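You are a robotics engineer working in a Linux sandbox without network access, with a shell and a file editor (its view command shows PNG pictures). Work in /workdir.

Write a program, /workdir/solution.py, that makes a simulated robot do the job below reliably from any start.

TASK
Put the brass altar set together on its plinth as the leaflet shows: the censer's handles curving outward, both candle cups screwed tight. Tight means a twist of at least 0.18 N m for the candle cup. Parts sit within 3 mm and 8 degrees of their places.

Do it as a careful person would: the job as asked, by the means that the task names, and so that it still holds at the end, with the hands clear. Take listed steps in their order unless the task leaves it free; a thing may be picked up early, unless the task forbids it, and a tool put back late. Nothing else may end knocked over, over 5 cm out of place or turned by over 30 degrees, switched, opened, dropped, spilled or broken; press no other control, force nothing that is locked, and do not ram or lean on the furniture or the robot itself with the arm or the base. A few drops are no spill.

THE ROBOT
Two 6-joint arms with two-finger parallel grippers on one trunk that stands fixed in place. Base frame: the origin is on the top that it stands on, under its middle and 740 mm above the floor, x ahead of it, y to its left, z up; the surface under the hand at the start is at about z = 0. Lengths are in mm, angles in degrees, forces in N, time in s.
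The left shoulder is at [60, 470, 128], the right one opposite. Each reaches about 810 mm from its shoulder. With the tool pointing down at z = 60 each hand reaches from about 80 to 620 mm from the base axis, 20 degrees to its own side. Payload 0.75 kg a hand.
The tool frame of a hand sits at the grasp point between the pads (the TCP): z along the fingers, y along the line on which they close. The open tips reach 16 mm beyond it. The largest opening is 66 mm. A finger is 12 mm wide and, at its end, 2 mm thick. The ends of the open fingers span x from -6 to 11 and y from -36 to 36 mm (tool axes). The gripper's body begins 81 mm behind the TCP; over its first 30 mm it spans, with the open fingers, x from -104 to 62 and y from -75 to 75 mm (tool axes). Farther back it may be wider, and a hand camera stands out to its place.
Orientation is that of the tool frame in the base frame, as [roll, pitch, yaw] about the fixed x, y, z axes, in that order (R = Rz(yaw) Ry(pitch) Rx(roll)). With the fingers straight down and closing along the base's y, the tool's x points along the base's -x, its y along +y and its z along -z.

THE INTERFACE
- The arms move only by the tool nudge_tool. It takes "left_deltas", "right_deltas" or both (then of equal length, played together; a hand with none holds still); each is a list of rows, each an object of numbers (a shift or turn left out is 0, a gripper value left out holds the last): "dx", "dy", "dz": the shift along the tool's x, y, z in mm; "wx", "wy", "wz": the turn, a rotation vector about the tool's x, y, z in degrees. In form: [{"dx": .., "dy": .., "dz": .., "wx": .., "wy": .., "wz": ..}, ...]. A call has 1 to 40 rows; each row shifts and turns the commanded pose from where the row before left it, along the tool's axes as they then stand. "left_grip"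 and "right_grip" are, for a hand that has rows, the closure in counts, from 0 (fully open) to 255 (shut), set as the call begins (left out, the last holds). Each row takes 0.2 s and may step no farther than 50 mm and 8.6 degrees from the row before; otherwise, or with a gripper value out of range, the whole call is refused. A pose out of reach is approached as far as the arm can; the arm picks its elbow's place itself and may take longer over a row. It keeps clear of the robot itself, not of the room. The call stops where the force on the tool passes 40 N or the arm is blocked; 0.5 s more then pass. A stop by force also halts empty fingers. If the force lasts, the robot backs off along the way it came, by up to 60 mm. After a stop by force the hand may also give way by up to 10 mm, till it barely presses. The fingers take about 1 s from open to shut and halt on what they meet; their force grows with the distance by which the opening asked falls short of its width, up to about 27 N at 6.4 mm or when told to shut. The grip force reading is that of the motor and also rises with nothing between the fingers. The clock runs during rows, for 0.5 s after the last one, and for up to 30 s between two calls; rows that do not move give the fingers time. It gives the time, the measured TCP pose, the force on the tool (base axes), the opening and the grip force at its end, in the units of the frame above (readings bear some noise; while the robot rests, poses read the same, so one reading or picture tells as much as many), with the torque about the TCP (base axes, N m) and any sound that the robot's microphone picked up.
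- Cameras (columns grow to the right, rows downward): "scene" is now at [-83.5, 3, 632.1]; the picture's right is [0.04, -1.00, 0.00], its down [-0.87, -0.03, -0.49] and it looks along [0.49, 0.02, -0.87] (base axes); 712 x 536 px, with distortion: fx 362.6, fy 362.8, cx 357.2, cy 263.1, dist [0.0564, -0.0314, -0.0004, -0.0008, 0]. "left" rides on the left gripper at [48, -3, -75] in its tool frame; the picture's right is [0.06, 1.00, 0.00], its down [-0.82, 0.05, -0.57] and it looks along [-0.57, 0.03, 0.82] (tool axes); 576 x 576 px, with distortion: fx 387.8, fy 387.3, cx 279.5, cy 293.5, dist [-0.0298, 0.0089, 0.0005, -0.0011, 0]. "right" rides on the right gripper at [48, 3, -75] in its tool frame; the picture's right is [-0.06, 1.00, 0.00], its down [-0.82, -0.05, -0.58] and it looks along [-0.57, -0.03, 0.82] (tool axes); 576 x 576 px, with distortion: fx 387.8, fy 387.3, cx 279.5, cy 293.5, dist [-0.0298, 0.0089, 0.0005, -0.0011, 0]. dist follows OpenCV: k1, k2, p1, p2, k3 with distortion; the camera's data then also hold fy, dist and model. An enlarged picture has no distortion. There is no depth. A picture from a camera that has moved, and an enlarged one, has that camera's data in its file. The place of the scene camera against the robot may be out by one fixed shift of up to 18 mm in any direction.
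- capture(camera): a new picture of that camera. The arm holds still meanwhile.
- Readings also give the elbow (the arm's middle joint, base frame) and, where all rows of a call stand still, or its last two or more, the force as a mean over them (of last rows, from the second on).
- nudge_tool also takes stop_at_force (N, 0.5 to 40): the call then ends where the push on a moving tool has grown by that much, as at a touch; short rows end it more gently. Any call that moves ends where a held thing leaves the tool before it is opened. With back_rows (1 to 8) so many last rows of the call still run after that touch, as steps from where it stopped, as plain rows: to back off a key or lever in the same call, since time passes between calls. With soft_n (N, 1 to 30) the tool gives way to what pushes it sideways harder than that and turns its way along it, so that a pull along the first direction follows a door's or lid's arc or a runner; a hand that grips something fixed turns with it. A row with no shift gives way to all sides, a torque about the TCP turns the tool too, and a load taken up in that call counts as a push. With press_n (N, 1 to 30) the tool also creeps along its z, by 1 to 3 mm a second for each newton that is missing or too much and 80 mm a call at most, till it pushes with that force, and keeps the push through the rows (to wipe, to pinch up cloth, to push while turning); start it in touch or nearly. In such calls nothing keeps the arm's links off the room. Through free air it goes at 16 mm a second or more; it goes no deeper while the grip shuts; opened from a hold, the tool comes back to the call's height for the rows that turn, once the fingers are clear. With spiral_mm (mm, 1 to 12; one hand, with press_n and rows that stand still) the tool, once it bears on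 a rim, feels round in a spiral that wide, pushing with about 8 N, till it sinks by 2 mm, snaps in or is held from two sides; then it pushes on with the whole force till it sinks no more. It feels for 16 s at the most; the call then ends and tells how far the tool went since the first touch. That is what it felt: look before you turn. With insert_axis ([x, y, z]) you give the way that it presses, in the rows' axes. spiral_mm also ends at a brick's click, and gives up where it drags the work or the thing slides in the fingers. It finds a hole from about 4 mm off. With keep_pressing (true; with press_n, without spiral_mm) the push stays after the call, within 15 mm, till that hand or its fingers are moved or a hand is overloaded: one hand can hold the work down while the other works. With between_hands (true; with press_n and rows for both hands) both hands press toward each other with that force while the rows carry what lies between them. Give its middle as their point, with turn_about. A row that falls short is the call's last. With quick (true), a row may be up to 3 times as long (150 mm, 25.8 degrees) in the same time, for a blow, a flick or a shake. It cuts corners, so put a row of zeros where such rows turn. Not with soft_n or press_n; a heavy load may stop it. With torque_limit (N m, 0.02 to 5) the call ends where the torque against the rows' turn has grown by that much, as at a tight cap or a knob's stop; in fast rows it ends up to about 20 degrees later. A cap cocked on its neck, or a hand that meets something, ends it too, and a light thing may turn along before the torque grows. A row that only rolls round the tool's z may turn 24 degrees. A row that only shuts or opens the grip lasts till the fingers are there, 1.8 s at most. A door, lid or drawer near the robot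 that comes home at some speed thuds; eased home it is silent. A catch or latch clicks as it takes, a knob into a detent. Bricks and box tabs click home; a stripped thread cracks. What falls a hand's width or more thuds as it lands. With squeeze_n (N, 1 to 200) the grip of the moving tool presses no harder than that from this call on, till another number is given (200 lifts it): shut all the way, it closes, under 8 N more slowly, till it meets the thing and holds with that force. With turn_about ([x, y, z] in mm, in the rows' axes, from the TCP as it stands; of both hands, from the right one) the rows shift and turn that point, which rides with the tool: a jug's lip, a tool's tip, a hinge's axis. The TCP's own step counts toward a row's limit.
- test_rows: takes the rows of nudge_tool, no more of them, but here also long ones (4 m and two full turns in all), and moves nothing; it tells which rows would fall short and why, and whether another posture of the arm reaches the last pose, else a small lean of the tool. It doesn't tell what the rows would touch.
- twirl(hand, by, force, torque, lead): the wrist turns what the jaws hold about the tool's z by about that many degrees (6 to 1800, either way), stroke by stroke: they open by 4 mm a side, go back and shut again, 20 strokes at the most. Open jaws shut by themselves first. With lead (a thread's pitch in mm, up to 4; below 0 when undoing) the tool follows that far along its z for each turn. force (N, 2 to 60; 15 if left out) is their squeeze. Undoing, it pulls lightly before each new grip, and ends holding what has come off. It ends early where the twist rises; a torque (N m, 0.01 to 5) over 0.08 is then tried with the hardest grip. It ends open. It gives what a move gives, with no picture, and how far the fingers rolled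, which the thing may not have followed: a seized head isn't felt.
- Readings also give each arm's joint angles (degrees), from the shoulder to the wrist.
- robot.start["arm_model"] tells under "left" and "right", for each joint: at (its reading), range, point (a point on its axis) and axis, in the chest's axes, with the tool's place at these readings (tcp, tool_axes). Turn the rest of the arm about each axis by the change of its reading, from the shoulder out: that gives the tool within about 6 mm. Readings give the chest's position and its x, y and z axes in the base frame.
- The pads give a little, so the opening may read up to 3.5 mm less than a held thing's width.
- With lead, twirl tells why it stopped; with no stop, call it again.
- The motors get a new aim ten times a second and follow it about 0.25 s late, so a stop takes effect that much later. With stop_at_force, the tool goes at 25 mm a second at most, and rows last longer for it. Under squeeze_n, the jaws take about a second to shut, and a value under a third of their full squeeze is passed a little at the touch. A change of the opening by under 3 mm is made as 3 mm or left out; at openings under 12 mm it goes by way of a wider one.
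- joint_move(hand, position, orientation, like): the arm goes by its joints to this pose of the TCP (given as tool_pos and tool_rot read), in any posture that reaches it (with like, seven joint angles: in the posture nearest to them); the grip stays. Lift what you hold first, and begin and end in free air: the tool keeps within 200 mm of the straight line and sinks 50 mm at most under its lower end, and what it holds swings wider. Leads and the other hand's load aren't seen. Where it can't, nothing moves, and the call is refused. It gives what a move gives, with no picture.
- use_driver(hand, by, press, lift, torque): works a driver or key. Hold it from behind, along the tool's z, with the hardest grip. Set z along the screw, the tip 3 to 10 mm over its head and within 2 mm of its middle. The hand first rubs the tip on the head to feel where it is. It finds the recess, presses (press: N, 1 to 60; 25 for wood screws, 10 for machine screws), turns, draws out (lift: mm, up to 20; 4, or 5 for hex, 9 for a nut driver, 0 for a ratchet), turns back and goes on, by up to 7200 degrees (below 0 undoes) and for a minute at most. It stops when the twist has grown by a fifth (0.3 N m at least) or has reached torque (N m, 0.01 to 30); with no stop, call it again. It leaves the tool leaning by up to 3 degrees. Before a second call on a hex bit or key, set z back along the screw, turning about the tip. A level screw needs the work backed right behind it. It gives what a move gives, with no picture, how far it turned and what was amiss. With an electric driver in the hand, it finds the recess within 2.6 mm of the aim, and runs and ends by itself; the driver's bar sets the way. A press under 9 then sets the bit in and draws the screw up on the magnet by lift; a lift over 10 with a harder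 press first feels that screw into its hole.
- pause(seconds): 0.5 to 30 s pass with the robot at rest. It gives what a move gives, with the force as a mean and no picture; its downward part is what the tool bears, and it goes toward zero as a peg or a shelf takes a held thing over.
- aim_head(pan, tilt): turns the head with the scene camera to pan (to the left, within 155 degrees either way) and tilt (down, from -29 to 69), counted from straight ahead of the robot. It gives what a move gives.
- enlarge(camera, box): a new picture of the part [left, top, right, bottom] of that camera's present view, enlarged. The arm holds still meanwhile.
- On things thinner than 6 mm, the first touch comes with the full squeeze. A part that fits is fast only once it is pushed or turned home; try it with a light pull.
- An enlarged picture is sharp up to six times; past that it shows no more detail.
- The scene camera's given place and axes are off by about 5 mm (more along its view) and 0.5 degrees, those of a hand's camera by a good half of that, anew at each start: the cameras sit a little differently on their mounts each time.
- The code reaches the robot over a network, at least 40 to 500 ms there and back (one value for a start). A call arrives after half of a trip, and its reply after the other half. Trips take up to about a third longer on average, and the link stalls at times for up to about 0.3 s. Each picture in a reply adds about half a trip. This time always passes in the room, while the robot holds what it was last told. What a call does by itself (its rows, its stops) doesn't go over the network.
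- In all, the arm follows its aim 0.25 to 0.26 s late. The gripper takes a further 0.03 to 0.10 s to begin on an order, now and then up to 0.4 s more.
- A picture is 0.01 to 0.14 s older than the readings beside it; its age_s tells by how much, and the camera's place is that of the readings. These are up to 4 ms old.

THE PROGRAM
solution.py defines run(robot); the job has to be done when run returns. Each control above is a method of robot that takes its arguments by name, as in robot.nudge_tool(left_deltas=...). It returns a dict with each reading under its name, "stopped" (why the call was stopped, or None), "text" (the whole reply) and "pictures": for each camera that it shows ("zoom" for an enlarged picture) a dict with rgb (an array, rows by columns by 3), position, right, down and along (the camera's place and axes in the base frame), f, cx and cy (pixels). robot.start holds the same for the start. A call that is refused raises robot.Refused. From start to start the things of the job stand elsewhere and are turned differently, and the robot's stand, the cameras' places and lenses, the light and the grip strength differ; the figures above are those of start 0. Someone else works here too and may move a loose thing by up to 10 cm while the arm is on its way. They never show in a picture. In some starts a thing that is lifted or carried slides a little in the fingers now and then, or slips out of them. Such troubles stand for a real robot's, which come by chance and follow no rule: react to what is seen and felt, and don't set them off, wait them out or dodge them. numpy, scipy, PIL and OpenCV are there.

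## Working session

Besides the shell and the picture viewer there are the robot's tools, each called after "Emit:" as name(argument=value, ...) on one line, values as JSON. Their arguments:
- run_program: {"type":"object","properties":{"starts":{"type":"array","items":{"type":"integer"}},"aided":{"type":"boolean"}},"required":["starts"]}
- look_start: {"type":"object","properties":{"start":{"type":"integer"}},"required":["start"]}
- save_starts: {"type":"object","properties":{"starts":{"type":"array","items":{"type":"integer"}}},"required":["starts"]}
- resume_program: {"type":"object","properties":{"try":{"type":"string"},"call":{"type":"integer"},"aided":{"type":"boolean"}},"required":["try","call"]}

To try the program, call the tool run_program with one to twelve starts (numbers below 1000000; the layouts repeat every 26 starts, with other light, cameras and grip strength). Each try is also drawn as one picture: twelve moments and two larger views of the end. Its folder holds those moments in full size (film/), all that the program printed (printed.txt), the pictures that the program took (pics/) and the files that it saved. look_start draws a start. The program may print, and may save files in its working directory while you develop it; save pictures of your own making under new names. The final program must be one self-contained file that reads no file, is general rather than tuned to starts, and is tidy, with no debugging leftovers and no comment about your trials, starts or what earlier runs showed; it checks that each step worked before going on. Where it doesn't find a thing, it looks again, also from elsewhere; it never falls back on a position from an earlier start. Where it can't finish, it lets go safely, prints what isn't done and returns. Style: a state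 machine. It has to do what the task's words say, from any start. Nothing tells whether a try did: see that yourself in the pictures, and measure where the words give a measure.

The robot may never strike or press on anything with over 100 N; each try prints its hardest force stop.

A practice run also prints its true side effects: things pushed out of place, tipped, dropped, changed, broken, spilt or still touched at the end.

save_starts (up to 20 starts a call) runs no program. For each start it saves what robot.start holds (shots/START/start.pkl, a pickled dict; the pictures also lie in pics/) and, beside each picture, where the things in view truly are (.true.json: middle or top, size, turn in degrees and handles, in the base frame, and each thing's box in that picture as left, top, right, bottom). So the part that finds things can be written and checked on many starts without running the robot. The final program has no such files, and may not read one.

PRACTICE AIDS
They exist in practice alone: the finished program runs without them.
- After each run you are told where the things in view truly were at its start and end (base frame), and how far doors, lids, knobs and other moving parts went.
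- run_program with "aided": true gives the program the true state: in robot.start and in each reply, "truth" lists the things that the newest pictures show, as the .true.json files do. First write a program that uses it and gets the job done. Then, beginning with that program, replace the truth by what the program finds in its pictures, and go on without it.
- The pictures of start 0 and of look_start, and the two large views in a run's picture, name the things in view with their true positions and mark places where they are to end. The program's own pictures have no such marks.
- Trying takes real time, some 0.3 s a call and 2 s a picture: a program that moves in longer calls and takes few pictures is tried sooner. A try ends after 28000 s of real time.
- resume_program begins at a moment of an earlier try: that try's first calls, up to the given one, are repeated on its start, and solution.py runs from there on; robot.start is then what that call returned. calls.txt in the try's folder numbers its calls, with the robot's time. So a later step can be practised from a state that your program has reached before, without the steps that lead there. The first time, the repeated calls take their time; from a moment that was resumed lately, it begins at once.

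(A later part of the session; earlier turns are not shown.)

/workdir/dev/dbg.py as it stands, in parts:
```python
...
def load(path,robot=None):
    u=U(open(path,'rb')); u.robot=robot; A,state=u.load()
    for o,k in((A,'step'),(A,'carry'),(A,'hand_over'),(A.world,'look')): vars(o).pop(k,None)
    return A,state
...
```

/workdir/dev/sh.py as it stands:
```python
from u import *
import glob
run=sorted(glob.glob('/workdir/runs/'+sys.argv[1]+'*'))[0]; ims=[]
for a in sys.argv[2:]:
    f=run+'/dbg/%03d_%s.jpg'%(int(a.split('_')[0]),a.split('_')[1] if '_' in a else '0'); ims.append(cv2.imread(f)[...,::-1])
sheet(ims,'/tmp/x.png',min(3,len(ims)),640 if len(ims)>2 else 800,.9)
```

Emit:
run_program(starts=[112,113,114,115,116,117,118,119,120,121,122,124])

```text
start 112: the program ran to its end; ended at 1787 s after 1342 calls; force stops 0; side effects: none; picture: runs/027_start112/film.png
truly, at the start (base frame, mm): altar plinth middle [423.0, 119.0, 15.0], turned 89.0 degrees; censer stand middle [272.0, 91.0, 19.0], turned -49.0 degrees; censer bowl middle [259.0, -77.0, 36.0], turned -9.0 degrees; censer lid middle [526.0, 432.0, 31.0], turned 139.0 degrees; censer handle middle [302.0, -199.0, 6.0], turned -10.0 degrees; candlestick foot middle [395.0, 364.0, 55.0], turned -11.0 degrees; candlestick stem middle [184.0, 374.0, 28.0], turned 66.0 degrees; drip dish middle [302.0, 458.0, 8.0], turned -146.0 degrees; censer handle middle [201.0, -183.0, 6.0], turned 27.0 degrees; candlestick foot middle [385.0, -186.0, 55.0], turned 104.0 degrees; candlestick stem middle [418.0, -298.0, 28.0], turned 136.0 degrees; drip dish middle [548.0, -261.0, 8.0], turned 27.0 degrees; candle cup middle [312.0, 277.0, 13.0], turned -32.0 degrees; candle cup middle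 [137.0, -199.0, 13.0], turned -91.0 degrees; handle block middle [465.0, -180.0, 12.0], turned -90.0 degrees
truly, at the end (base frame, mm): altar plinth middle [423.0, 119.0, 15.0], turned 89.0 degrees; censer stand middle [423.0, 119.0, 43.0], turned 89.0 degrees; censer bowl middle [423.0, 119.0, 86.0], turned -90.0 degrees; censer lid middle [423.0, 119.0, 146.0], turned 90.0 degrees; censer handle middle [424.0, 190.0, 122.0], turned 90.0 degrees; candlestick foot middle [426.0, 254.0, 79.0], turned -2.0 degrees; candlestick stem middle [425.0, 254.0, 86.0], turned 155.0 degrees; drip dish middle [425.0, 254.0, 122.0], turned 177.0 degrees; censer handle middle [422.0, 49.0, 122.0], turned -90.0 degrees; candlestick foot middle [421.0, -16.0, 79.0], turned 88.0 degrees; candlestick stem middle [420.0, -16.0, 86.0], turned -160.0 degrees; drip dish middle [421.0, -17.0, 122.0], turned 108.0 degrees; candle cup middle [426.0, 254.0, 140.0], turned 69.0 degrees; candle cup middle [421.0, -16.0, 140.0], turned -120.0 degrees; handle block middle [465.0, -180.0, 12.0], turned -90.0 degrees
tw20/18/22/26; tw33; tw13/11/5/37; tw33
The altar set is together.

start 113: the program ran to its end; ended at 1872 s after 1316 calls; force stops 0; side effects: none; picture: runs/027_start113/film.png
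truly, at the start (base frame, mm): altar plinth middle [456.0, 125.0, 15.0], turned -86.0 degrees; censer stand middle [318.0, 193.0, 19.0], turned 113.0 degrees; censer bowl middle [216.0, 50.0, 36.0], turned 72.0 degrees; censer lid middle [479.0, 466.0, 31.0], turned 109.0 degrees; censer handle middle [448.0, -281.0, 6.0], turned -114.0 degrees; candlestick foot middle [356.0, 546.0, 55.0], turned 165.0 degrees; candlestick stem middle [419.0, 375.0, 28.0], turned 97.0 degrees; drip dish middle [337.0, 440.0, 8.0], turned -119.0 degrees; censer handle middle [253.0, -228.0, 6.0], turned -98.0 degrees; candlestick foot middle [240.0, -84.0, 55.0], turned -139.0 degrees; candlestick stem middle [308.0, 1.0, 28.0], turned 61.0 degrees; drip dish middle [276.0, -303.0, 8.0], turned -174.0 degrees; candle cup middle [351.0, 287.0, 13.0], turned 9.0 degrees; candle cup middle [582.0, -312.0, 13.0], turned -30.0 degrees; handle block middle [465.0, -180.0, 12.0], turned -90.0 degrees
truly, at the end (base frame, mm): altar plinth middle [457.0, 126.0, 15.0], turned -86.0 degrees; censer stand middle [457.0, 126.0, 43.0], turned -86.0 degrees; censer bowl middle [457.0, 127.0, 86.0], turned -86.0 degrees; censer lid middle [456.0, 126.0, 146.0], turned 94.0 degrees; censer handle middle [462.0, 57.0, 122.0], turned -86.0 degrees; candlestick foot middle [447.0, 260.0, 79.0], turned 93.0 degrees; candlestick stem middle [446.0, 261.0, 86.0], turned 34.0 degrees; drip dish middle [446.0, 260.0, 122.0], turned -88.0 degrees; censer handle middle [452.0, 197.0, 122.0], turned 94.0 degrees; candlestick foot middle [466.0, -9.0, 79.0], turned 93.0 degrees; candlestick stem middle [466.0, -9.0, 86.0], turned 100.0 degrees; drip dish middle [466.0, -9.0, 122.0], turned 125.0 degrees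; candle cup middle [447.0, 260.0, 140.0], turned -136.0 degrees; candle cup middle [466.0, -9.0, 140.0], turned -119.0 degrees; handle block middle [465.0, -180.0, 12.0], turned -90.0 degrees
tw29/27/31; tw11/21/30; tw14/24/25/26; tw4/5/2/36
The altar set is together.

start 114: the program ran to its end; ended at 1901 s after 1358 calls; force stops 0; side effects: none; picture: runs/027_start114/film.png
truly, at the start (base frame, mm): altar plinth middle [425.0, 89.0, 15.0], turned -90.0 degrees; censer stand middle [274.0, 170.0, 19.0], turned 131.0 degrees; censer bowl middle [270.0, -4.0, 36.0], turned -180.0 degrees; censer lid middle [542.0, 453.0, 31.0], turned 9.0 degrees; censer handle middle [221.0, -213.0, 6.0], turned 27.0 degrees; candlestick foot middle [250.0, 537.0, 55.0], turned 117.0 degrees; candlestick stem middle [238.0, 347.0, 28.0], turned 62.0 degrees; drip dish middle [371.0, 406.0, 8.0], turned -178.0 degrees; censer handle middle [313.0, -140.0, 6.0], turned -82.0 degrees; candlestick foot middle [395.0, -284.0, 55.0], turned -96.0 degrees; candlestick stem middle [561.0, -296.0, 28.0], turned -57.0 degrees; drip dish middle [135.0, -102.0, 8.0], turned -5.0 degrees; candle cup middle [292.0, 383.0, 13.0], turned 71.0 degrees; candle cup middle [543.0, -236.0, 13.0], turned -128.0 degrees; handle block middle [465.0, -180.0, 12.0], turned -90.0 degrees; altar set leaflet middle [631.0, 94.0, 133.0], turned -85.0 degrees
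truly, at the end (base frame, mm): altar plinth middle [425.0, 89.0, 15.0], turned -90.0 degrees; censer stand middle [425.0, 89.0, 43.0], turned -89.0 degrees; censer bowl middle [426.0, 89.0, 86.0], turned 91.0 degrees; censer lid middle [425.0, 90.0, 146.0], turned -89.0 degrees; censer handle middle [424.0, 160.0, 122.0], turned 91.0 degrees; candlestick foot middle [424.0, 224.0, 79.0], turned 89.0 degrees; candlestick stem middle [424.0, 224.0, 86.0], turned 52.0 degrees; drip dish middle [424.0, 224.0, 122.0], turned -147.0 degrees; censer handle middle [427.0, 19.0, 122.0], turned -89.0 degrees; candlestick foot middle [426.0, -46.0, 79.0], turned 179.0 degrees; candlestick stem middle [426.0, -45.0, 86.0], turned 22.0 degrees; drip dish middle [426.0, -45.0, 122.0], turned -123.0 degrees; candle cup middle [424.0, 224.0, 140.0], turned 32.0 degrees; candle cup middle [426.0, -46.0, 140.0], turned -86.0 degrees; handle block middle [465.0, -180.0, 12.0], turned -90.0 degrees
!369:hand_over:the fingers have not closed on the censer handle; tw18/23/25/34; tw40; 963:set_down; tw11/13/16/31; tw12/9/-1/29
The altar set is together.

start 115: the program ran to its end; ended at 2322 s after 1280 calls; force stops 0; side effects: none; picture: runs/027_start115/film.png
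truly, at the start (base frame, mm): altar plinth middle [388.0, 91.0, 15.0], turned -93.0 degrees; censer stand middle [265.0, 473.0, 19.0], turned -63.0 degrees; censer bowl middle [241.0, -2.0, 36.0], turned -101.0 degrees; censer lid middle [170.0, 327.0, 31.0], turned 138.0 degrees; censer handle middle [514.0, -72.0, 6.0], turned 126.0 degrees; candlestick foot middle [307.0, 371.0, 55.0], turned -122.0 degrees; candlestick stem middle [420.0, 398.0, 28.0], turned 34.0 degrees; drip dish middle [542.0, 455.0, 8.0], turned 93.0 degrees; censer handle middle [447.0, -229.0, 16.0], turned 102.0 degrees; candlestick foot middle [601.0, -261.0, 55.0], turned 22.0 degrees; candlestick stem middle [360.0, -254.0, 28.0], turned -146.0 degrees; drip dish middle [312.0, -175.0, 8.0], turned 24.0 degrees; candle cup middle [261.0, 283.0, 13.0], turned 105.0 degrees; candle cup middle [176.0, -134.0, 13.0], turned 20.0 degrees; handle block middle [456.0, -231.0, 12.0], turned -91.0 degrees; altar set leaflet middle [665.0, 113.0, 133.0], turned -91.0 degrees
truly, at the end (base frame, mm): altar plinth middle [388.0, 91.0, 15.0], turned -94.0 degrees; censer stand middle [389.0, 92.0, 43.0], turned 87.0 degrees; censer bowl middle [389.0, 92.0, 86.0], turned 87.0 degrees; censer lid middle [388.0, 91.0, 146.0], turned -93.0 degrees; censer handle middle [393.0, 162.0, 122.0], turned 87.0 degrees; candlestick foot middle [397.0, 226.0, 79.0], turned 175.0 degrees; candlestick stem middle [397.0, 225.0, 86.0], turned -45.0 degrees; drip dish middle [397.0, 226.0, 122.0], turned 144.0 degrees; censer handle middle [385.0, 21.0, 122.0], turned -93.0 degrees; candlestick foot middle [380.0, -44.0, 79.0], turned 85.0 degrees; candlestick stem middle [380.0, -43.0, 86.0], turned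 -57.0 degrees; drip dish middle [380.0, -43.0, 122.0], turned -28.0 degrees; candle cup middle [397.0, 226.0, 140.0], turned -153.0 degrees; candle cup middle [380.0, -44.0, 140.0], turned -92.0 degrees; handle block middle [458.0, -229.0, 12.0], turned -93.0 degrees
358:set_down; tw20/20/25/30; tw8/-4/14/37; !935:reach:no clear way for the left arm; !941:reach:no clear way for the left arm; 958:set_down; tw22/31/26; tw31/34
The altar set is together.

start 116: the program ran to its end; ended at 2016 s after 1446 calls; force stops 0; side effects: none; picture: runs/027_start116/film.png
truly, at the start (base frame, mm): altar plinth middle [454.0, 77.0, 15.0], turned -89.0 degrees; censer stand middle [168.0, 137.0, 19.0], turned 46.0 degrees; censer bowl middle [308.0, -335.0, 36.0], turned -55.0 degrees; censer lid middle [298.0, 242.0, 31.0], turned 40.0 degrees; censer handle middle [87.0, -100.0, 6.0], turned -140.0 degrees; candlestick foot middle [213.0, 477.0, 55.0], turned -109.0 degrees; candlestick stem middle [428.0, 379.0, 28.0], turned 148.0 degrees; drip dish middle [396.0, 505.0, 8.0], turned -41.0 degrees; censer handle middle [219.0, -103.0, 6.0], turned -155.0 degrees; candlestick foot middle [279.0, 8.0, 55.0], turned 71.0 degrees; candlestick stem middle [340.0, -151.0, 28.0], turned -60.0 degrees; drip dish middle [506.0, -298.0, 8.0], turned -45.0 degrees; candle cup middle [236.0, 406.0, 13.0], turned -167.0 degrees; candle cup middle [133.0, 15.0, 13.0], turned 62.0 degrees; handle block middle [465.0, -180.0, 12.0], turned -90.0 degrees
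truly, at the end (base frame, mm): altar plinth middle [454.0, 77.0, 15.0], turned -90.0 degrees; censer stand middle [455.0, 77.0, 43.0], turned -89.0 degrees; censer bowl middle [455.0, 76.0, 86.0], turned 91.0 degrees; censer lid middle [455.0, 76.0, 146.0], turned 91.0 degrees; censer handle middle [457.0, 6.0, 122.0], turned -89.0 degrees; candlestick foot middle [456.0, -58.0, 79.0], turned -91.0 degrees; candlestick stem middle [453.0, 212.0, 86.0], turned 37.0 degrees; drip dish middle [453.0, 212.0, 122.0], turned 1.0 degrees; censer handle middle [454.0, 147.0, 122.0], turned 91.0 degrees; candlestick foot middle [453.0, 212.0, 79.0], turned 179.0 degrees; candlestick stem middle [455.0, -57.0, 86.0], turned -114.0 degrees; drip dish middle [455.0, -58.0, 122.0], turned -152.0 degrees; candle cup middle [453.0, 212.0, 140.0], turned 24.0 degrees; candle cup middle [456.0, -58.0, 140.0], turned -145.0 degrees; handle block middle [465.0, -180.0, 12.0], turned -90.0 degrees
!142:carry:the left arm was stopped: stopped in row 8 (left hand): the held thing; 208:set_down; !634:carry:the left arm was stopped: stopped in row 8 (left hand): the held thing; tw9/5/16/35; tw21/23/23/33; 1109:set_down; tw17/20/28/31; tw7/26/30/37
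The altar set is together.

start 117: the program ran to its end; ended at 1703 s after 1190 calls; force stops 0; side effects: none; picture: runs/027_start117/film.png
truly, at the start (base frame, mm): altar plinth middle [357.0, 159.0, 15.0], turned -93.0 degrees; censer stand middle [244.0, 242.0, 19.0], turned 101.0 degrees; censer bowl middle [204.0, 58.0, 36.0], turned 49.0 degrees; censer lid middle [497.0, 436.0, 31.0], turned 15.0 degrees; censer handle middle [410.0, -65.0, 6.0], turned -107.0 degrees; candlestick foot middle [247.0, 427.0, 55.0], turned -87.0 degrees; candlestick stem middle [464.0, 223.0, 28.0], turned -75.0 degrees; drip dish middle [81.0, 203.0, 8.0], turned 78.0 degrees; censer handle middle [301.0, -219.0, 6.0], turned 41.0 degrees; candlestick foot middle [435.0, -299.0, 55.0], turned 80.0 degrees; candlestick stem middle [310.0, -86.0, 28.0], turned -15.0 degrees; drip dish middle [124.0, -70.0, 8.0], turned -85.0 degrees; candle cup middle [154.0, 268.0, 13.0], turned 105.0 degrees; candle cup middle [26.0, -83.0, 13.0], turned -178.0 degrees; handle block middle [415.0, -130.0, 12.0], turned -90.0 degrees; altar set leaflet middle [602.0, 135.0, 133.0], turned -89.0 degrees
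truly, at the end (base frame, mm): altar plinth middle [358.0, 159.0, 15.0], turned -93.0 degrees; censer stand middle [357.0, 159.0, 43.0], turned -93.0 degrees; censer bowl middle [357.0, 159.0, 86.0], turned -94.0 degrees; censer lid middle [357.0, 159.0, 146.0], turned -94.0 degrees; censer handle middle [352.0, 89.0, 122.0], turned -94.0 degrees; candlestick foot middle [366.0, 293.0, 79.0], turned -95.0 degrees; candlestick stem middle [365.0, 294.0, 86.0], turned 168.0 degrees; drip dish middle [365.0, 293.0, 122.0], turned -89.0 degrees; censer handle middle [361.0, 230.0, 122.0], turned 86.0 degrees; candlestick foot middle [350.0, 24.0, 79.0], turned -95.0 degrees; candlestick stem middle [350.0, 24.0, 86.0], turned -138.0 degrees; drip dish middle [350.0, 24.0, 122.0], turned -118.0 degrees; candle cup middle [350.0, 24.0, 140.0], turned 42.0 degrees; candle cup middle [366.0, 293.0, 140.0], turned 39.0 degrees; handle block middle [415.0, -130.0, 12.0], turned -90.0 degrees
tw9/3/26/31; tw30/30/27; tw13/16/24/39; tw12/13/6/35
The altar set is together.

start 118: the program ran to its end; ended at 1842 s after 1279 calls; force stops 0; side effects: none; picture: runs/027_start118/film.png
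truly, at the start (base frame, mm): altar plinth middle [423.0, 97.0, 15.0], turned -91.0 degrees; censer stand middle [209.0, 219.0, 19.0], turned -96.0 degrees; censer bowl middle [261.0, -78.0, 36.0], turned -89.0 degrees; censer lid middle [455.0, 371.0, 31.0], turned 10.0 degrees; censer handle middle [369.0, -222.0, 6.0], turned 112.0 degrees; candlestick foot middle [299.0, 515.0, 55.0], turned 102.0 degrees; candlestick stem middle [341.0, 355.0, 28.0], turned 40.0 degrees; drip dish middle [570.0, 504.0, 8.0], turned 75.0 degrees; censer handle middle [127.0, -193.0, 6.0], turned 72.0 degrees; candlestick foot middle [592.0, -185.0, 55.0], turned -33.0 degrees; candlestick stem middle [188.0, 139.0, 28.0], turned 137.0 degrees; drip dish middle [473.0, -292.0, 8.0], turned -156.0 degrees; candle cup middle [145.0, 305.0, 13.0], turned 38.0 degrees; candle cup middle [229.0, 58.0, 13.0], turned 8.0 degrees; handle block middle [465.0, -180.0, 12.0], turned -90.0 degrees; altar set leaflet middle [652.0, 90.0, 133.0], turned -91.0 degrees
truly, at the end (base frame, mm): altar plinth middle [423.0, 97.0, 15.0], turned -91.0 degrees; censer stand middle [423.0, 97.0, 43.0], turned 89.0 degrees; censer bowl middle [423.0, 97.0, 86.0], turned -91.0 degrees; censer lid middle [423.0, 97.0, 146.0], turned -91.0 degrees; censer handle middle [422.0, 26.0, 122.0], turned -91.0 degrees; candlestick foot middle [425.0, 232.0, 79.0], turned 178.0 degrees; candlestick stem middle [420.0, -37.0, 86.0], turned -6.0 degrees; drip dish middle [425.0, 233.0, 122.0], turned 15.0 degrees; censer handle middle [424.0, 167.0, 122.0], turned 89.0 degrees; candlestick foot middle [420.0, -38.0, 79.0], turned -2.0 degrees; candlestick stem middle [425.0, 233.0, 86.0], turned 13.0 degrees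; drip dish middle [420.0, -37.0, 122.0], turned 47.0 degrees; candle cup middle [420.0, -38.0, 140.0], turned 129.0 degrees; candle cup middle [425.0, 232.0, 140.0], turned -147.0 degrees; handle block middle [465.0, -180.0, 12.0], turned -90.0 degrees
!100:grasp:the fingers have not closed on the candlestick foot; 197:reach; tw16/18/25/34; tw15/3/10/34; tw-1/2/17/31; tw13/3/3/37
The altar set is together.

start 119: the program ran to its end; ended at 2077 s after 1293 calls; force stops 0; side effects: none; picture: runs/027_start119/film.png
truly, at the start (base frame, mm): altar plinth middle [381.0, 119.0, 15.0], turned -93.0 degrees; censer stand middle [330.0, -157.0, 19.0], turned 160.0 degrees; censer bowl middle [208.0, 6.0, 36.0], turned -136.0 degrees; censer lid middle [651.0, 409.0, 31.0], turned 106.0 degrees; censer handle middle [512.0, 132.0, 6.0], turned 6.0 degrees; candlestick foot middle [194.0, 159.0, 55.0], turned -28.0 degrees; candlestick stem middle [196.0, 270.0, 28.0], turned -68.0 degrees; drip dish middle [409.0, 366.0, 8.0], turned -120.0 degrees; censer handle middle [479.0, -295.0, 6.0], turned -23.0 degrees; candlestick foot middle [362.0, -381.0, 55.0], turned -44.0 degrees; candlestick stem middle [578.0, -165.0, 28.0], turned -90.0 degrees; drip dish middle [172.0, -152.0, 8.0], turned 57.0 degrees; candle cup middle [315.0, 417.0, 13.0], turned -131.0 degrees; candle cup middle [336.0, -228.0, 13.0], turned 81.0 degrees; handle block middle [465.0, -180.0, 12.0], turned -90.0 degrees; altar set leaflet middle [671.0, 109.0, 133.0], turned -88.0 degrees
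truly, at the end (base frame, mm): altar plinth middle [381.0, 119.0, 15.0], turned -93.0 degrees; censer stand middle [381.0, 119.0, 43.0], turned -93.0 degrees; censer bowl middle [381.0, 119.0, 86.0], turned 86.0 degrees; censer lid middle [381.0, 119.0, 146.0], turned 86.0 degrees; censer handle middle [377.0, 49.0, 122.0], turned -94.0 degrees; candlestick foot middle [387.0, 254.0, 79.0], turned -94.0 degrees; candlestick stem middle [386.0, 254.0, 86.0], turned 168.0 degrees; drip dish middle [387.0, 254.0, 122.0], turned -106.0 degrees; censer handle middle [386.0, 190.0, 122.0], turned 86.0 degrees; candlestick foot middle [374.0, -16.0, 79.0], turned -94.0 degrees; candlestick stem middle [375.0, -16.0, 86.0], turned -42.0 degrees; drip dish middle [375.0, -16.0, 122.0], turned -39.0 degrees; candle cup middle [387.0, 254.0, 140.0], turned 31.0 degrees; candle cup middle [374.0, -16.0, 140.0], turned -138.0 degrees; handle block middle [465.0, -180.0, 12.0], turned -90.0 degrees
150:reach; !363:hand_over:the right arm has not followed its way; tw20/22/30/32; tw33; tw2/16/29/32; tw34
The altar set is together.

start 120: the program ran to its end; ended at 1098 s after 602 calls; force stops 0; side effects: none; picture: runs/027_start120/film.png
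truly, at the start (base frame, mm): altar plinth middle [418.0, 17.0, 15.0], turned -88.0 degrees; censer stand middle [267.0, 213.0, 19.0], turned -108.0 degrees; censer bowl middle [266.0, -8.0, 36.0], turned 79.0 degrees; censer lid middle [496.0, 328.0, 31.0], turned 166.0 degrees; censer handle middle [281.0, -195.0, 6.0], turned -133.0 degrees; candlestick foot middle [91.0, 162.0, 55.0], turned -121.0 degrees; candlestick stem middle [183.0, 24.0, 28.0], turned 140.0 degrees; drip dish middle [199.0, 375.0, 8.0], turned 45.0 degrees; censer handle middle [667.0, -280.0, 6.0], turned -136.0 degrees; candlestick foot middle [538.0, -409.0, 55.0], turned -138.0 degrees; candlestick stem middle [162.0, -28.0, 28.0], turned 165.0 degrees; drip dish middle [295.0, -394.0, 8.0], turned -100.0 degrees; candle cup middle [308.0, 365.0, 13.0], turned 179.0 degrees; candle cup middle [139.0, -192.0, 13.0], turned 148.0 degrees; handle block middle [465.0, -280.0, 12.0], turned -90.0 degrees; altar set leaflet middle [637.0, 8.0, 133.0], turned -87.0 degrees
truly, at the end (base frame, mm): altar plinth middle [418.0, 17.0, 15.0], turned -88.0 degrees; censer stand middle [418.0, 17.0, 43.0], turned -88.0 degrees; censer bowl middle [418.0, 17.0, 86.0], turned 92.0 degrees; censer lid middle [418.0, 16.0, 146.0], turned 92.0 degrees; censer handle middle [415.0, 87.0, 122.0], turned 92.0 degrees; candlestick foot middle [413.0, 152.0, 79.0], turned 2.0 degrees; candlestick stem middle [183.0, 24.0, 28.0], turned 140.0 degrees; drip dish middle [199.0, 375.0, 8.0], turned 45.0 degrees; censer handle middle [731.0, -246.0, 6.0], turned -127.0 degrees; candlestick foot middle [422.0, -118.0, 79.0], turned 92.0 degrees; candlestick stem middle [162.0, -28.0, 28.0], turned 165.0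 degrees; drip dish middle [295.0, -394.0, 8.0], turned -100.0 degrees; candle cup middle [308.0, 365.0, 13.0], turned 179.0 degrees; candle cup middle [139.0, -192.0, 13.0], turned 148.0 degrees; handle block middle [465.0, -280.0, 12.0], turned -90.0 degrees
!69:align:the candlestick foot does not keep still; 355:reach; 369:search; 373:search; 377:search; 381:search; 385:search; 393:search
Not done: second handle, first stem, second stem, first dish, second dish, first cup, second cup

start 121: the program ran to its end; ended at 2186 s after 1327 calls; force stops 0; side effects: none; picture: runs/027_start121/film.png
truly, at the start (base frame, mm): altar plinth middle [407.0, 112.0, 15.0], turned -89.0 degrees; censer stand middle [142.0, 200.0, 19.0], turned 79.0 degrees; censer bowl middle [250.0, 80.0, 36.0], turned -40.0 degrees; censer lid middle [537.0, 445.0, 31.0], turned -49.0 degrees; censer handle middle [510.0, 112.0, 6.0], turned -84.0 degrees; candlestick foot middle [273.0, 387.0, 55.0], turned -10.0 degrees; candlestick stem middle [123.0, 112.0, 28.0], turned -137.0 degrees; drip dish middle [166.0, 307.0, 8.0], turned 121.0 degrees; censer handle middle [550.0, -268.0, 6.0], turned -37.0 degrees; candlestick foot middle [271.0, -224.0, 55.0], turned 125.0 degrees; candlestick stem middle [501.0, -36.0, 28.0], turned -51.0 degrees; drip dish middle [264.0, -121.0, 8.0], turned -95.0 degrees; candle cup middle [251.0, 212.0, 13.0], turned -65.0 degrees; candle cup middle [427.0, -300.0, 13.0], turned -172.0 degrees; handle block middle [465.0, -180.0, 12.0], turned -90.0 degrees; altar set leaflet middle [666.0, 81.0, 133.0], turned -91.0 degrees
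truly, at the end (base frame, mm): altar plinth middle [407.0, 113.0, 15.0], turned -89.0 degrees; censer stand middle [407.0, 112.0, 43.0], turned -88.0 degrees; censer bowl middle [407.0, 113.0, 86.0], turned 92.0 degrees; censer lid middle [407.0, 113.0, 146.0], turned -88.0 degrees; censer handle middle [409.0, 42.0, 122.0], turned -88.0 degrees; candlestick foot middle [404.0, 248.0, 79.0], turned 0.0 degrees; candlestick stem middle [404.0, 248.0, 86.0], turned 99.0 degrees; drip dish middle [404.0, 248.0, 122.0], turned -128.0 degrees; censer handle middle [405.0, 183.0, 122.0], turned 92.0 degrees; candlestick foot middle [410.0, -22.0, 79.0], turned 90.0 degrees; candlestick stem middle [410.0, -22.0, 86.0], turned -97.0 degrees; drip dish middle [410.0, -22.0, 122.0], turned -165.0 degrees; candle cup middle [404.0, 248.0, 140.0], turned 177.0 degrees; candle cup middle [410.0, -22.0, 140.0], turned -106.0 degrees; handle block middle [465.0, -180.0, 12.0], turned -90.0 degrees
71:set_down; tw3/11/24/38; tw17/14/6/33; tw9/-4/22/35; tw12/11/0/36
The altar set is together.

start 122: the program ran to its end; ended at 2053 s after 1309 calls; force stops 2, the hardest at 56 N; side effects: none; picture: runs/027_start122/film.png
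truly, at the start (base frame, mm): altar plinth middle [361.0, 119.0, 15.0], turned -95.0 degrees; censer stand middle [180.0, 266.0, 19.0], turned 123.0 degrees; censer bowl middle [196.0, 101.0, 36.0], turned -93.0 degrees; censer lid middle [397.0, 457.0, 31.0], turned 134.0 degrees; censer handle middle [118.0, -266.0, 6.0], turned -145.0 degrees; candlestick foot middle [201.0, 480.0, 55.0], turned -4.0 degrees; candlestick stem middle [62.0, 155.0, 28.0], turned 142.0 degrees; drip dish middle [-49.0, 182.0, 8.0], turned -64.0 degrees; censer handle middle [224.0, -53.0, 6.0], turned -22.0 degrees; candlestick foot middle [9.0, -180.0, 55.0], turned 97.0 degrees; candlestick stem middle [134.0, -57.0, 28.0], turned 105.0 degrees; drip dish middle [333.0, -296.0, 8.0], turned 37.0 degrees; candle cup middle [74.0, 340.0, 13.0], turned -16.0 degrees; candle cup middle [268.0, -177.0, 13.0], turned -56.0 degrees; handle block middle [365.0, -180.0, 12.0], turned -90.0 degrees; altar set leaflet middle [554.0, 69.0, 133.0], turned -87.0 degrees
truly, at the end (base frame, mm): altar plinth middle [362.0, 119.0, 15.0], turned -95.0 degrees; censer stand middle [361.0, 119.0, 43.0], turned 85.0 degrees; censer bowl middle [361.0, 119.0, 86.0], turned -95.0 degrees; censer lid middle [361.0, 120.0, 146.0], turned 86.0 degrees; censer handle middle [355.0, 49.0, 122.0], turned -95.0 degrees; candlestick foot middle [373.0, 253.0, 79.0], turned -96.0 degrees; candlestick stem middle [373.0, 253.0, 86.0], turned 14.0 degrees; drip dish middle [372.0, 253.0, 122.0], turned 96.0 degrees; censer handle middle [366.0, 190.0, 122.0], turned 85.0 degrees; candlestick foot middle [350.0, -16.0, 79.0], turned -6.0 degrees; candlestick stem middle [350.0, -16.0, 86.0], turned 123.0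 degrees; drip dish middle [351.0, -16.0, 122.0], turned 72.0 degrees; candle cup middle [373.0, 253.0, 140.0], turned 49.0 degrees; candle cup middle [350.0, -16.0, 140.0], turned -156.0 degrees; handle block middle [365.0, -180.0, 12.0], turned -90.0 degrees
!338:grasp:the right arm was stopped: stopped in row 3 (right hand): the force on; !354:grasp:the right arm was stopped: stopped in row 2 (right hand): the force on; tw12/20/22/32; tw3/-2/17/32; 1002:set_down; tw15/19/26/30; tw23/32
The altar set is together.

start 124: the program ran to its end; ended at 1777 s after 1277 calls; force stops 0; side effects: none; picture: runs/027_start124/film.png
truly, at the start (base frame, mm): altar plinth middle [418.0, 97.0, 15.0], turned -90.0 degrees; censer stand middle [189.0, 182.0, 19.0], turned -32.0 degrees; censer bowl middle [249.0, -152.0, 36.0], turned 0.0 degrees; censer lid middle [548.0, 399.0, 31.0], turned -17.0 degrees; censer handle middle [492.0, -225.0, 16.0], turned -40.0 degrees; candlestick foot middle [199.0, 436.0, 55.0], turned -30.0 degrees; candlestick stem middle [289.0, 386.0, 28.0], turned 18.0 degrees; drip dish middle [415.0, 347.0, 8.0], turned 124.0 degrees; censer handle middle [524.0, -147.0, 6.0], turned 170.0 degrees; candlestick foot middle [391.0, -209.0, 55.0], turned -86.0 degrees; candlestick stem middle [135.0, -108.0, 28.0], turned -171.0 degrees; drip dish middle [386.0, -310.0, 8.0], turned 67.0 degrees; candle cup middle [357.0, 461.0, 13.0], turned -173.0 degrees; candle cup middle [305.0, 111.0, 13.0], turned 42.0 degrees; handle block middle [465.0, -180.0, 12.0], turned -90.0 degrees
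truly, at the end (base frame, mm): altar plinth middle [418.0, 97.0, 15.0], turned -90.0 degrees; censer stand middle [417.0, 97.0, 43.0], turned 90.0 degrees; censer bowl middle [417.0, 97.0, 86.0], turned 90.0 degrees; censer lid middle [417.0, 98.0, 146.0], turned -90.0 degrees; censer handle middle [417.0, 27.0, 122.0], turned -90.0 degrees; candlestick foot middle [419.0, 232.0, 79.0], turned -92.0 degrees; candlestick stem middle [418.0, 232.0, 86.0], turned -40.0 degrees; drip dish middle [418.0, 231.0, 122.0], turned -149.0 degrees; censer handle middle [417.0, 168.0, 122.0], turned 90.0 degrees; candlestick foot middle [417.0, -38.0, 79.0], turned -92.0 degrees; candlestick stem middle [417.0, -38.0, 86.0], turned -159.0 degrees; drip dish middle [418.0, -38.0, 122.0], turned -58.0 degrees; candle cup middle [419.0, 232.0, 140.0], turned 72.0 degrees; candle cup middle [417.0, -38.0, 140.0], turned -109.0 degrees; handle block middle [465.0, -179.0, 12.0], turned -90.0 degrees
347:set_down; tw20/26/31/34; tw13/7/24/42; tw19/23/30/28; tw16/7/6/41
The altar set is together.
```

```bash
cd /workdir/dev; awk '/^\[/{n=substr($1,2)+0} n>=345&&n<=420' ../runs/027_start120/trace.txt | grep -v "push\|\] choose\|\] decide\|look.*plinth" | cut -c1-150 | head -50; grep -n "handle" ../runs/027_start120/trace.txt | head -8 | cut -c1-150
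```

```text
[350 483s 575r] release 
      offset [-0.5 -0.3 0.6 -0.1 3.3 -0.4]
[355 488s 598r] reach take:r25 set :r20 take:l0 offe:l60 rece:r33 seat:r30 second handle
   forget handle [674.4 -281.0 5.9]
[364 517s 612r] survey 
[369 529s 618r] search 
[371 531s 620r] survey 
[373 532s 622r] search 
[375 534s 624r] survey 
[377 536s 626r] search 
[379 538s 627r] survey 
[381 539s 630r] search 
[383 541s 631r] survey 
[385 542s 633r] search 
[389 550s 639r] survey 
[393 559s 645r] search 
   found handle q0.65 [741.8 -246.8 5.9] tilt 90
[399 572s 663r] survey 
[404 591s 674r] examine 
   forget handle [741.8 -246.8 5.9]
   found handle q0.84 [740.2 -247.5 6.0] tilt 90
[408 600s 681r] survey 
[412 610s 687r] examine 
   forget handle [740.2 -247.5 6.0]
   found handle q0.79 [741.5 -247.9 6.0] tilt 90
[416 620s 694r] survey 
[420 630s 701r] examine 
   forget handle [741.5 -247.9 6.0]
   found handle q0.81 [740.9 -248.9 5.9] tilt 90
17:   found handle q0.85 [284.5 -205.2 5.9] tilt 90
21:   found handle q0.86 [672.1 -294.6 5.9] tilt 90
23:   look 5 s2.3 plinth:100 block:96 bowl:80 stand:86 lid:83 foot:90 stem:94 NOT dish handle handle
25:   look 6 s2.9 plinth:99 block:90 stand:68 dish:80 foot:92 cup:80 handle:85 NOT bowl stem stem handle
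27:   look 7 s2.0 plinth:100 bowl:82 stand:100 NOT lid handle
29:   look 8 s3.0 plinth:87 block:100 bowl:81 lid:68 handle:95 stem:86 stem:81 NOT stand cup handle
31:   look 9 s2.0 plinth:100 bowl:75 handle:74 handle:70 NOT block
33:   look 10 s3.4 plinth:87 bowl:51 stand:85 lid:82 dish:72 cup:68 NOT foot handle stem
```

```bash
cd /workdir/dev; awk '/^\[/{n=substr($1,2)+0} n>=325&&n<=385' ../runs/027_start122/trace.txt | grep -v "\] choose\|\] decide\|look.*plinth" | cut -c1-190 | head -50
```

```text
[329 514s 598r] reach take:r0 offe:r60 rece:l31 seat:l10 first handle
   look 53 s2.4 handle:44/97 
[338 537s 612r] grasp 
Trouble in 'grasp': the right arm was stopped: stopped in row 3 (right hand): the force on the tool passed its limit at 56 N (the readings are from after the stop); the commanded pose is now
[341 542s 615r] recover 
   forget handle [117.9 -273.6 5.8]
[343 546s 617r] survey 
   found handle q0.93 [117.5 -273.1 5.8] tilt 90
[349 559s 629r] reach take:r10 offe:r38 rece:l63 seat:l20 first handle
   look 55 s7.2 handle:73/98 
[354 569s 635r] grasp 
Trouble in 'grasp': the right arm was stopped: stopped in row 2 (right hand): the force on the tool passed its limit at 46 N (the readings are from after the stop); the commanded pose is now
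[357 574s 638r] recover 
   forget handle [116.4 -271.3 6.0]
[359 578s 639r] survey 
   found handle q0.92 [117.2 -272.9 5.8] tilt 90
[365 587s 648r] reach take:r0 offe:r60 rece:l31 seat:l10 first handle
   look 57 s5.7 handle:81/96 
[371 607s 659r] grasp 
      push [-0.8 -0.2 -1.7] miss [-0.7 -0.4 -1.3] F [0.7 -1.7 3.6]
      push [0.7 0.4 -0.7] miss [-0.7 -0.2 0.2] F [-4.2 -7.2 1.6]
      push [0.7 0.2 -2.2] miss [-0.0 0.6 -0.0] F [-0.6 0.8 6.7]
      push [0.0 -0.6 -2.0] miss [0.4 0.3 1.1] F [0.0 -2.0 15.9]
      push [0.0 0.0 1.0] miss [0.6 0.5 0.6] F [1.0 0.7 -10.2]
      shut 10.9 of 11.5 force 32.9
   look 58 s1.4 handle:72 
[381 619s 667r] hand_over offe:r59 rece:l31 seat:l10 first handle
   look 59 s0.5 handle:93 
   look 60 s2.8 handle:87/92 
      shut 11.0 of 12.0 force 33.0
   look 61 s0.9 handle:98 
```

```bash
cd /workdir/dev; cat > t82.py <<'E'
"""t82.py RUN side from to: the calls with the arm's readings"""
import pickle,glob,sys,numpy as np
L=pickle.load(open(glob.glob('/workdir/runs/'+sys.argv[1]+'*')[0]+'/log.pkl','rb')); s=sys.argv[2]
for i in range(int(sys.argv[3]),int(sys.argv[4])):
    n,k,r=L[i]
    if s+'_force' not in r or n in('capture','enlarge'): continue
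    rows=k.get(s+'_deltas',[]); d=np.sum([[x.get(c,0) for c in('dx','dy','dz')] for x in rows],0).round(1) if rows else ''
    print(i,n[:5],len(rows),d,r[s+'_tool_pos'],r[s+'_tool_rot'],'J',r[s+'_joint angles'],'F',r[s+'_force'],r[s+'_opening'],(r.get('stopped') or '')[:60])
E
python t82.py 027_start122 right 329 376 | cut -c1-260
```

```text
329 nudge 0  [299.2, -462.3, 279.2] [179.5, 12.6, -100.8] J [-8.6, -22.7, 0.0, 103.8, 12.7, 98.7, -85.9] F [-0.3, -0.1, -0.5] 65.9 
330 joint 0  [299.2, -462.3, 279.2] [179.5, 12.6, -100.8] J [-8.6, -22.7, 0.0, 103.8, 12.7, 98.7, -85.9] F [-0.5, 0.2, -0.4] 65.9 
331 nudge 0  [299.2, -462.3, 279.2] [179.5, 12.6, -100.8] J [-8.6, -22.7, 0.0, 103.8, 12.7, 98.7, -85.9] F [0.1, -0.2, 0.1] 65.9 
332 nudge 40 [ 68.7  85.8 267.9] [133.6, -270.2, 50.2] [-178.9, 0.2, 125.2] J [69.4, -15.2, 0.0, 142.9, 0.6, 53.3, 123.8] F [1.7, -0.4, 5.4] 65.9 
333 joint 0  [133.5, -270.3, 50.0] [-178.9, 0.2, 125.2] J [69.4, -15.2, 0.0, 142.9, 0.6, 53.3, 123.8] F [1.7, -1.2, 7.8] 65.9 
334 nudge 1 [0. 0. 0.] [132.6, -270.5, 49.8] [-178.9, 0.3, 125.2] J [69.6, -15.2, 0.0, 142.9, 0.6, 53.3, 124.0] F [0.3, -2.6, 3.3] 25.9 
338 nudge 4 [-3.3 -0.5 15.6] [133.3, -272.8, 35.7] [-178.9, 0.3, 125.3] J [69.2, -13.3, 0.0, 144.7, 0.6, 49.6, 123.5] F [0.3, 0.7, 5.9] 25.9 
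339 nudge 6 [-0.8 -0.2 21.9] [133.7, -273.9, 16.7] [-179.1, 0.2, 125.2] J [69.0, -10.1, 0.0, 146.6, 0.6, 44.4, 123.3] F [-2.6, -3.4, 27.9] 25.0 
340 nudge 3 [ 0.8 -0.8  3.4] [133.6, -273.9, 16.7] [-179.1, 0.2, 125.2] J [69.1, -10.2, 0.0, 146.6, 0.5, 44.4, 123.5] F [1.7, 0.5, 5.9] 25.0 stopped in row 3 (right hand): the force on the tool passed 
341 joint 0  [133.9, -273.7, 16.8] [-179.2, 0.3, 125.1] J [69.2, -10.2, 0.0, 146.6, 0.3, 44.3, 123.8] F [-0.4, -5.2, 1.0] 25.9 
342 nudge 10 [  3.9   1.8 -56.8] [132.6, -271.3, 68.0] [-178.9, 0.1, 125.7] J [69.4, -18.0, 0.0, 141.2, 0.7, 57.7, 123.3] F [-0.3, 2.1, -9.1] 25.9 
343 nudge 40 [ -76.7  -92.4 -241.7] [299.9, -461.7, 279.6] [-179.9, 12.6, -100.8] J [-8.4, -22.9, 0.0, 103.9, 12.6, 98.2, -85.7] F [2.1, 0.8, -6.4] 25.9 
344 joint 0  [299.9, -461.8, 279.9] [-179.9, 12.6, -100.8] J [-8.4, -23.0, 0.0, 103.9, 12.6, 98.2, -85.7] F [2.9, -0.5, -4.7] 25.9 
345 nudge 1 [0. 0. 0.] [299.9, -461.8, 280.0] [-179.9, 12.6, -100.8] J [-8.4, -22.9, 0.0, 103.8, 12.6, 98.2, -85.7] F [-1.3, 0.9, -1.6] 65.9 
346 aim_h 0  [299.9, -461.9, 280.1] [-179.9, 12.6, -100.9] J [-8.4, -22.9, 0.0, 103.8, 12.6, 98.2, -85.7] F [-1.4, 0.2, -1.8] 65.9 
349 nudge 20 [-183.8  140.4  287.8] [133.6, -273.2, 49.0] [179.0, 10.0, -54.8] J [60.5, -18.7, 0.0, 147.0, 12.5, 49.0, -72.8] F [0.8, -1.4, 6.9] 65.9 
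350 joint 0  [133.5, -273.3, 48.9] [179.0, 10.0, -54.8] J [60.5, -18.7, 0.0, 147.0, 12.6, 49.0, -72.8] F [1.1, -1.2, 5.4] 65.9 
351 nudge 1 [0. 0. 0.] [133.2, -273.5, 48.0] [178.9, 10.0, -54.8] J [60.5, -18.6, 0.0, 147.1, 12.6, 48.9, -72.8] F [0.6, -1.7, 5.9] 25.9 
354 nudge 4 [-4.7 -1.4 13.1] [131.3, -266.7, 37.0] [179.1, 9.9, -55.1] J [62.2, -15.7, 0.0, 147.3, 12.9, 45.4, -71.6] F [1.2, -0.5, 5.7] 25.9 
355 nudge 5 [ 0.2  0.4 20.9] [128.8, -263.5, 18.1] [179.3, 10.2, -54.9] J [63.0, -12.0, 0.0, 149.0, 14.6, 39.8, -73.2] F [3.1, -4.3, 20.5] 25.9 
356 nudge 2 [0.1 0.4 2.4] [128.8, -263.5, 18.1] [179.4, 10.2, -54.9] J [63.1, -12.1, 0.0, 149.0, 14.5, 39.7, -73.0] F [2.3, -0.5, 8.1] 25.9 stopped in row 2 (right hand): the force on the tool passed 
357 joint 0  [128.9, -263.5, 18.2] [179.4, 10.2, -54.9] J [63.1, -12.1, 0.0, 149.0, 14.5, 39.7, -73.0] F [-0.4, -3.8, 3.2] 26.1 
358 nudge 10 [ -2.6  -3.1 -56.2] [134.0, -269.5, 68.5] [179.5, 10.3, -54.6] J [60.8, -21.4, 0.0, 144.6, 11.8, 53.3, -71.4] F [0.0, 3.2, -9.1] 25.9 
359 nudge 20 [ 196.3 -126.4 -260. ] [299.3, -459.5, 281.5] [-179.9, 12.9, -100.5] J [-8.2, -23.1, 0.0, 103.7, 13.0, 98.5, -85.7] F [1.8, 1.3, -6.8] 25.9 
360 joint 0  [299.4, -459.6, 281.7] [-179.9, 12.9, -100.5] J [-8.2, -23.1, 0.0, 103.7, 13.0, 98.6, -85.7] F [1.0, 0.9, -6.2] 25.9 
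361 nudge 1 [0. 0. 0.] [299.4, -459.7, 281.9] [-179.9, 12.9, -100.5] J [-8.2, -23.1, 0.0, 103.6, 13.0, 98.6, -85.7] F [-0.7, 0.9, -2.0] 65.9 
362 aim_h 0  [299.3, -459.7, 281.9] [-179.9, 12.9, -100.5] J [-8.2, -23.1, 0.0, 103.6, 13.0, 98.6, -85.7] F [-0.6, 1.5, -0.9] 65.9 
365 nudge 40 [-22.2 108.4 182.5] [237.5, -302.6, 135.4] [176.4, -3.8, 175.5] J [39.0, -18.7, 0.0, 127.6, 5.6, 71.5, 41.8] F [1.1, -1.8, 5.0] 65.9 
366 nudge 28 [ 94.4 -23.   87.3] [132.3, -270.9, 52.8] [-178.9, 0.2, 125.5] J [69.6, -15.8, 0.0, 142.8, 0.6, 54.0, 123.6] F [0.6, -0.9, 7.0] 65.9 
367 joint 0  [132.2, -271.2, 52.4] [-178.9, 0.2, 125.5] J [69.6, -15.7, 0.0, 142.9, 0.6, 53.9, 123.6] F [0.2, 0.4, 4.9] 65.9 
368 nudge 1 [0. 0. 0.] [131.9, -271.6, 51.9] [-178.8, 0.3, 125.5] J [69.6, -15.7, 0.0, 142.9, 0.6, 53.9, 123.6] F [0.6, -0.4, 4.6] 25.9 
371 nudge 3 [-1.   1.   8.3] [132.6, -272.0, 43.0] [-179.0, 0.2, 125.6] J [69.5, -14.4, 0.0, 143.9, 0.6, 51.5, 123.5] F [0.1, 2.1, 4.5] 25.9 
372 nudge 5 [-0.   0.7 20.5] [134.2, -271.2, 23.5] [-179.1, 0.3, 125.5] J [69.3, -10.9, 0.0, 145.5, 0.5, 46.2, 123.5] F [-0.8, 0.4, 6.7] 25.9 
373 nudge 2 [ 1.  -0.9  2. ] [132.8, -271.8, 20.4] [-179.5, 0.1, 125.4] J [69.6, -10.8, 0.0, 146.2, 0.3, 45.0, 124.0] F [0.7, -1.7, 3.6] 25.9 
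374 nudge 2 [ 1.6  3.9 -1. ] [132.8, -271.6, 19.9] [-179.3, 0.1, 125.1] J [69.5, -10.5, 0.0, 146.1, 0.5, 45.0, 124.0] F [-4.2, -7.2, 1.6] 25.9 
375 nudge 2 [-2.8 -2.9  5.1] [133.5, -270.8, 17.6] [-179.3, 0.1, 125.1] J [69.4, -10.0, 0.0, 146.2, 0.5, 44.5, 123.9] F [-0.6, 0.8, 6.7] 25.9 
```

```bash
cd /workdir/dev; grep -n "look 5[2-8]" ../runs/027_start122/trace.txt | cut -c1-120; python sh.py 027_start122 53_0 55_0 57_0; grep "look [0-9]* s" ../runs/027_start122/trace.txt | head -14 | cut -c1-140
```

```text
207:   look 52 s3.4 handle:88/96/80 plinth:100/84/100 foot:68/94/- stand:-/92/46 bowl:88/72/97 lid:81/81/98 NOT foot
211:   look 53 s2.4 handle:44/97 
217:   look 54 s1.4 plinth:66 foot:61 bowl:71 lid:94 handle:91 NOT foot stand
221:   look 55 s7.2 handle:73/98 
227:   look 56 s0.9 plinth:65 foot:65 bowl:71 lid:90 handle:91 NOT foot stand
231:   look 57 s5.7 handle:81/96 
239:   look 58 s1.4 handle:72 
   look 1 s1.2 finger:79 finger:93 
   look 2 s5.9 finger:97 finger:97 
   look 3 s0.8 finger:94 finger:97 
   look 4 s3.4 finger:100 finger:95 
   look 5 s3.5 plinth:100 block:92 bowl:58 stand:95 lid:95 NOT dish handle cup
   look 6 s3.7 plinth:98 block:90 stand:96 dish:85 handle:60 handle:70 stem:85 NOT bowl foot cup
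   look 7 s6.4 plinth:95 bowl:70 stand:96 NOT lid
   look 8 s5.7 plinth:86 block:100 bowl:75 lid:79 handle:67 NOT stand foot
   look 9 s5.5 plinth:100 block:100 bowl:84 stand:93 handle:60 NOT lid
   look 10 s5.3 plinth:100 bowl:82 stand:73 lid:60 foot:92 handle:92 NOT cup stem
   look 11 s1.3 plinth:98 
   look 12 s5.3 foot:56/79 
   look 13 s2.4 foot:59/79 
   look 14 s3.8 foot:56/69 
```

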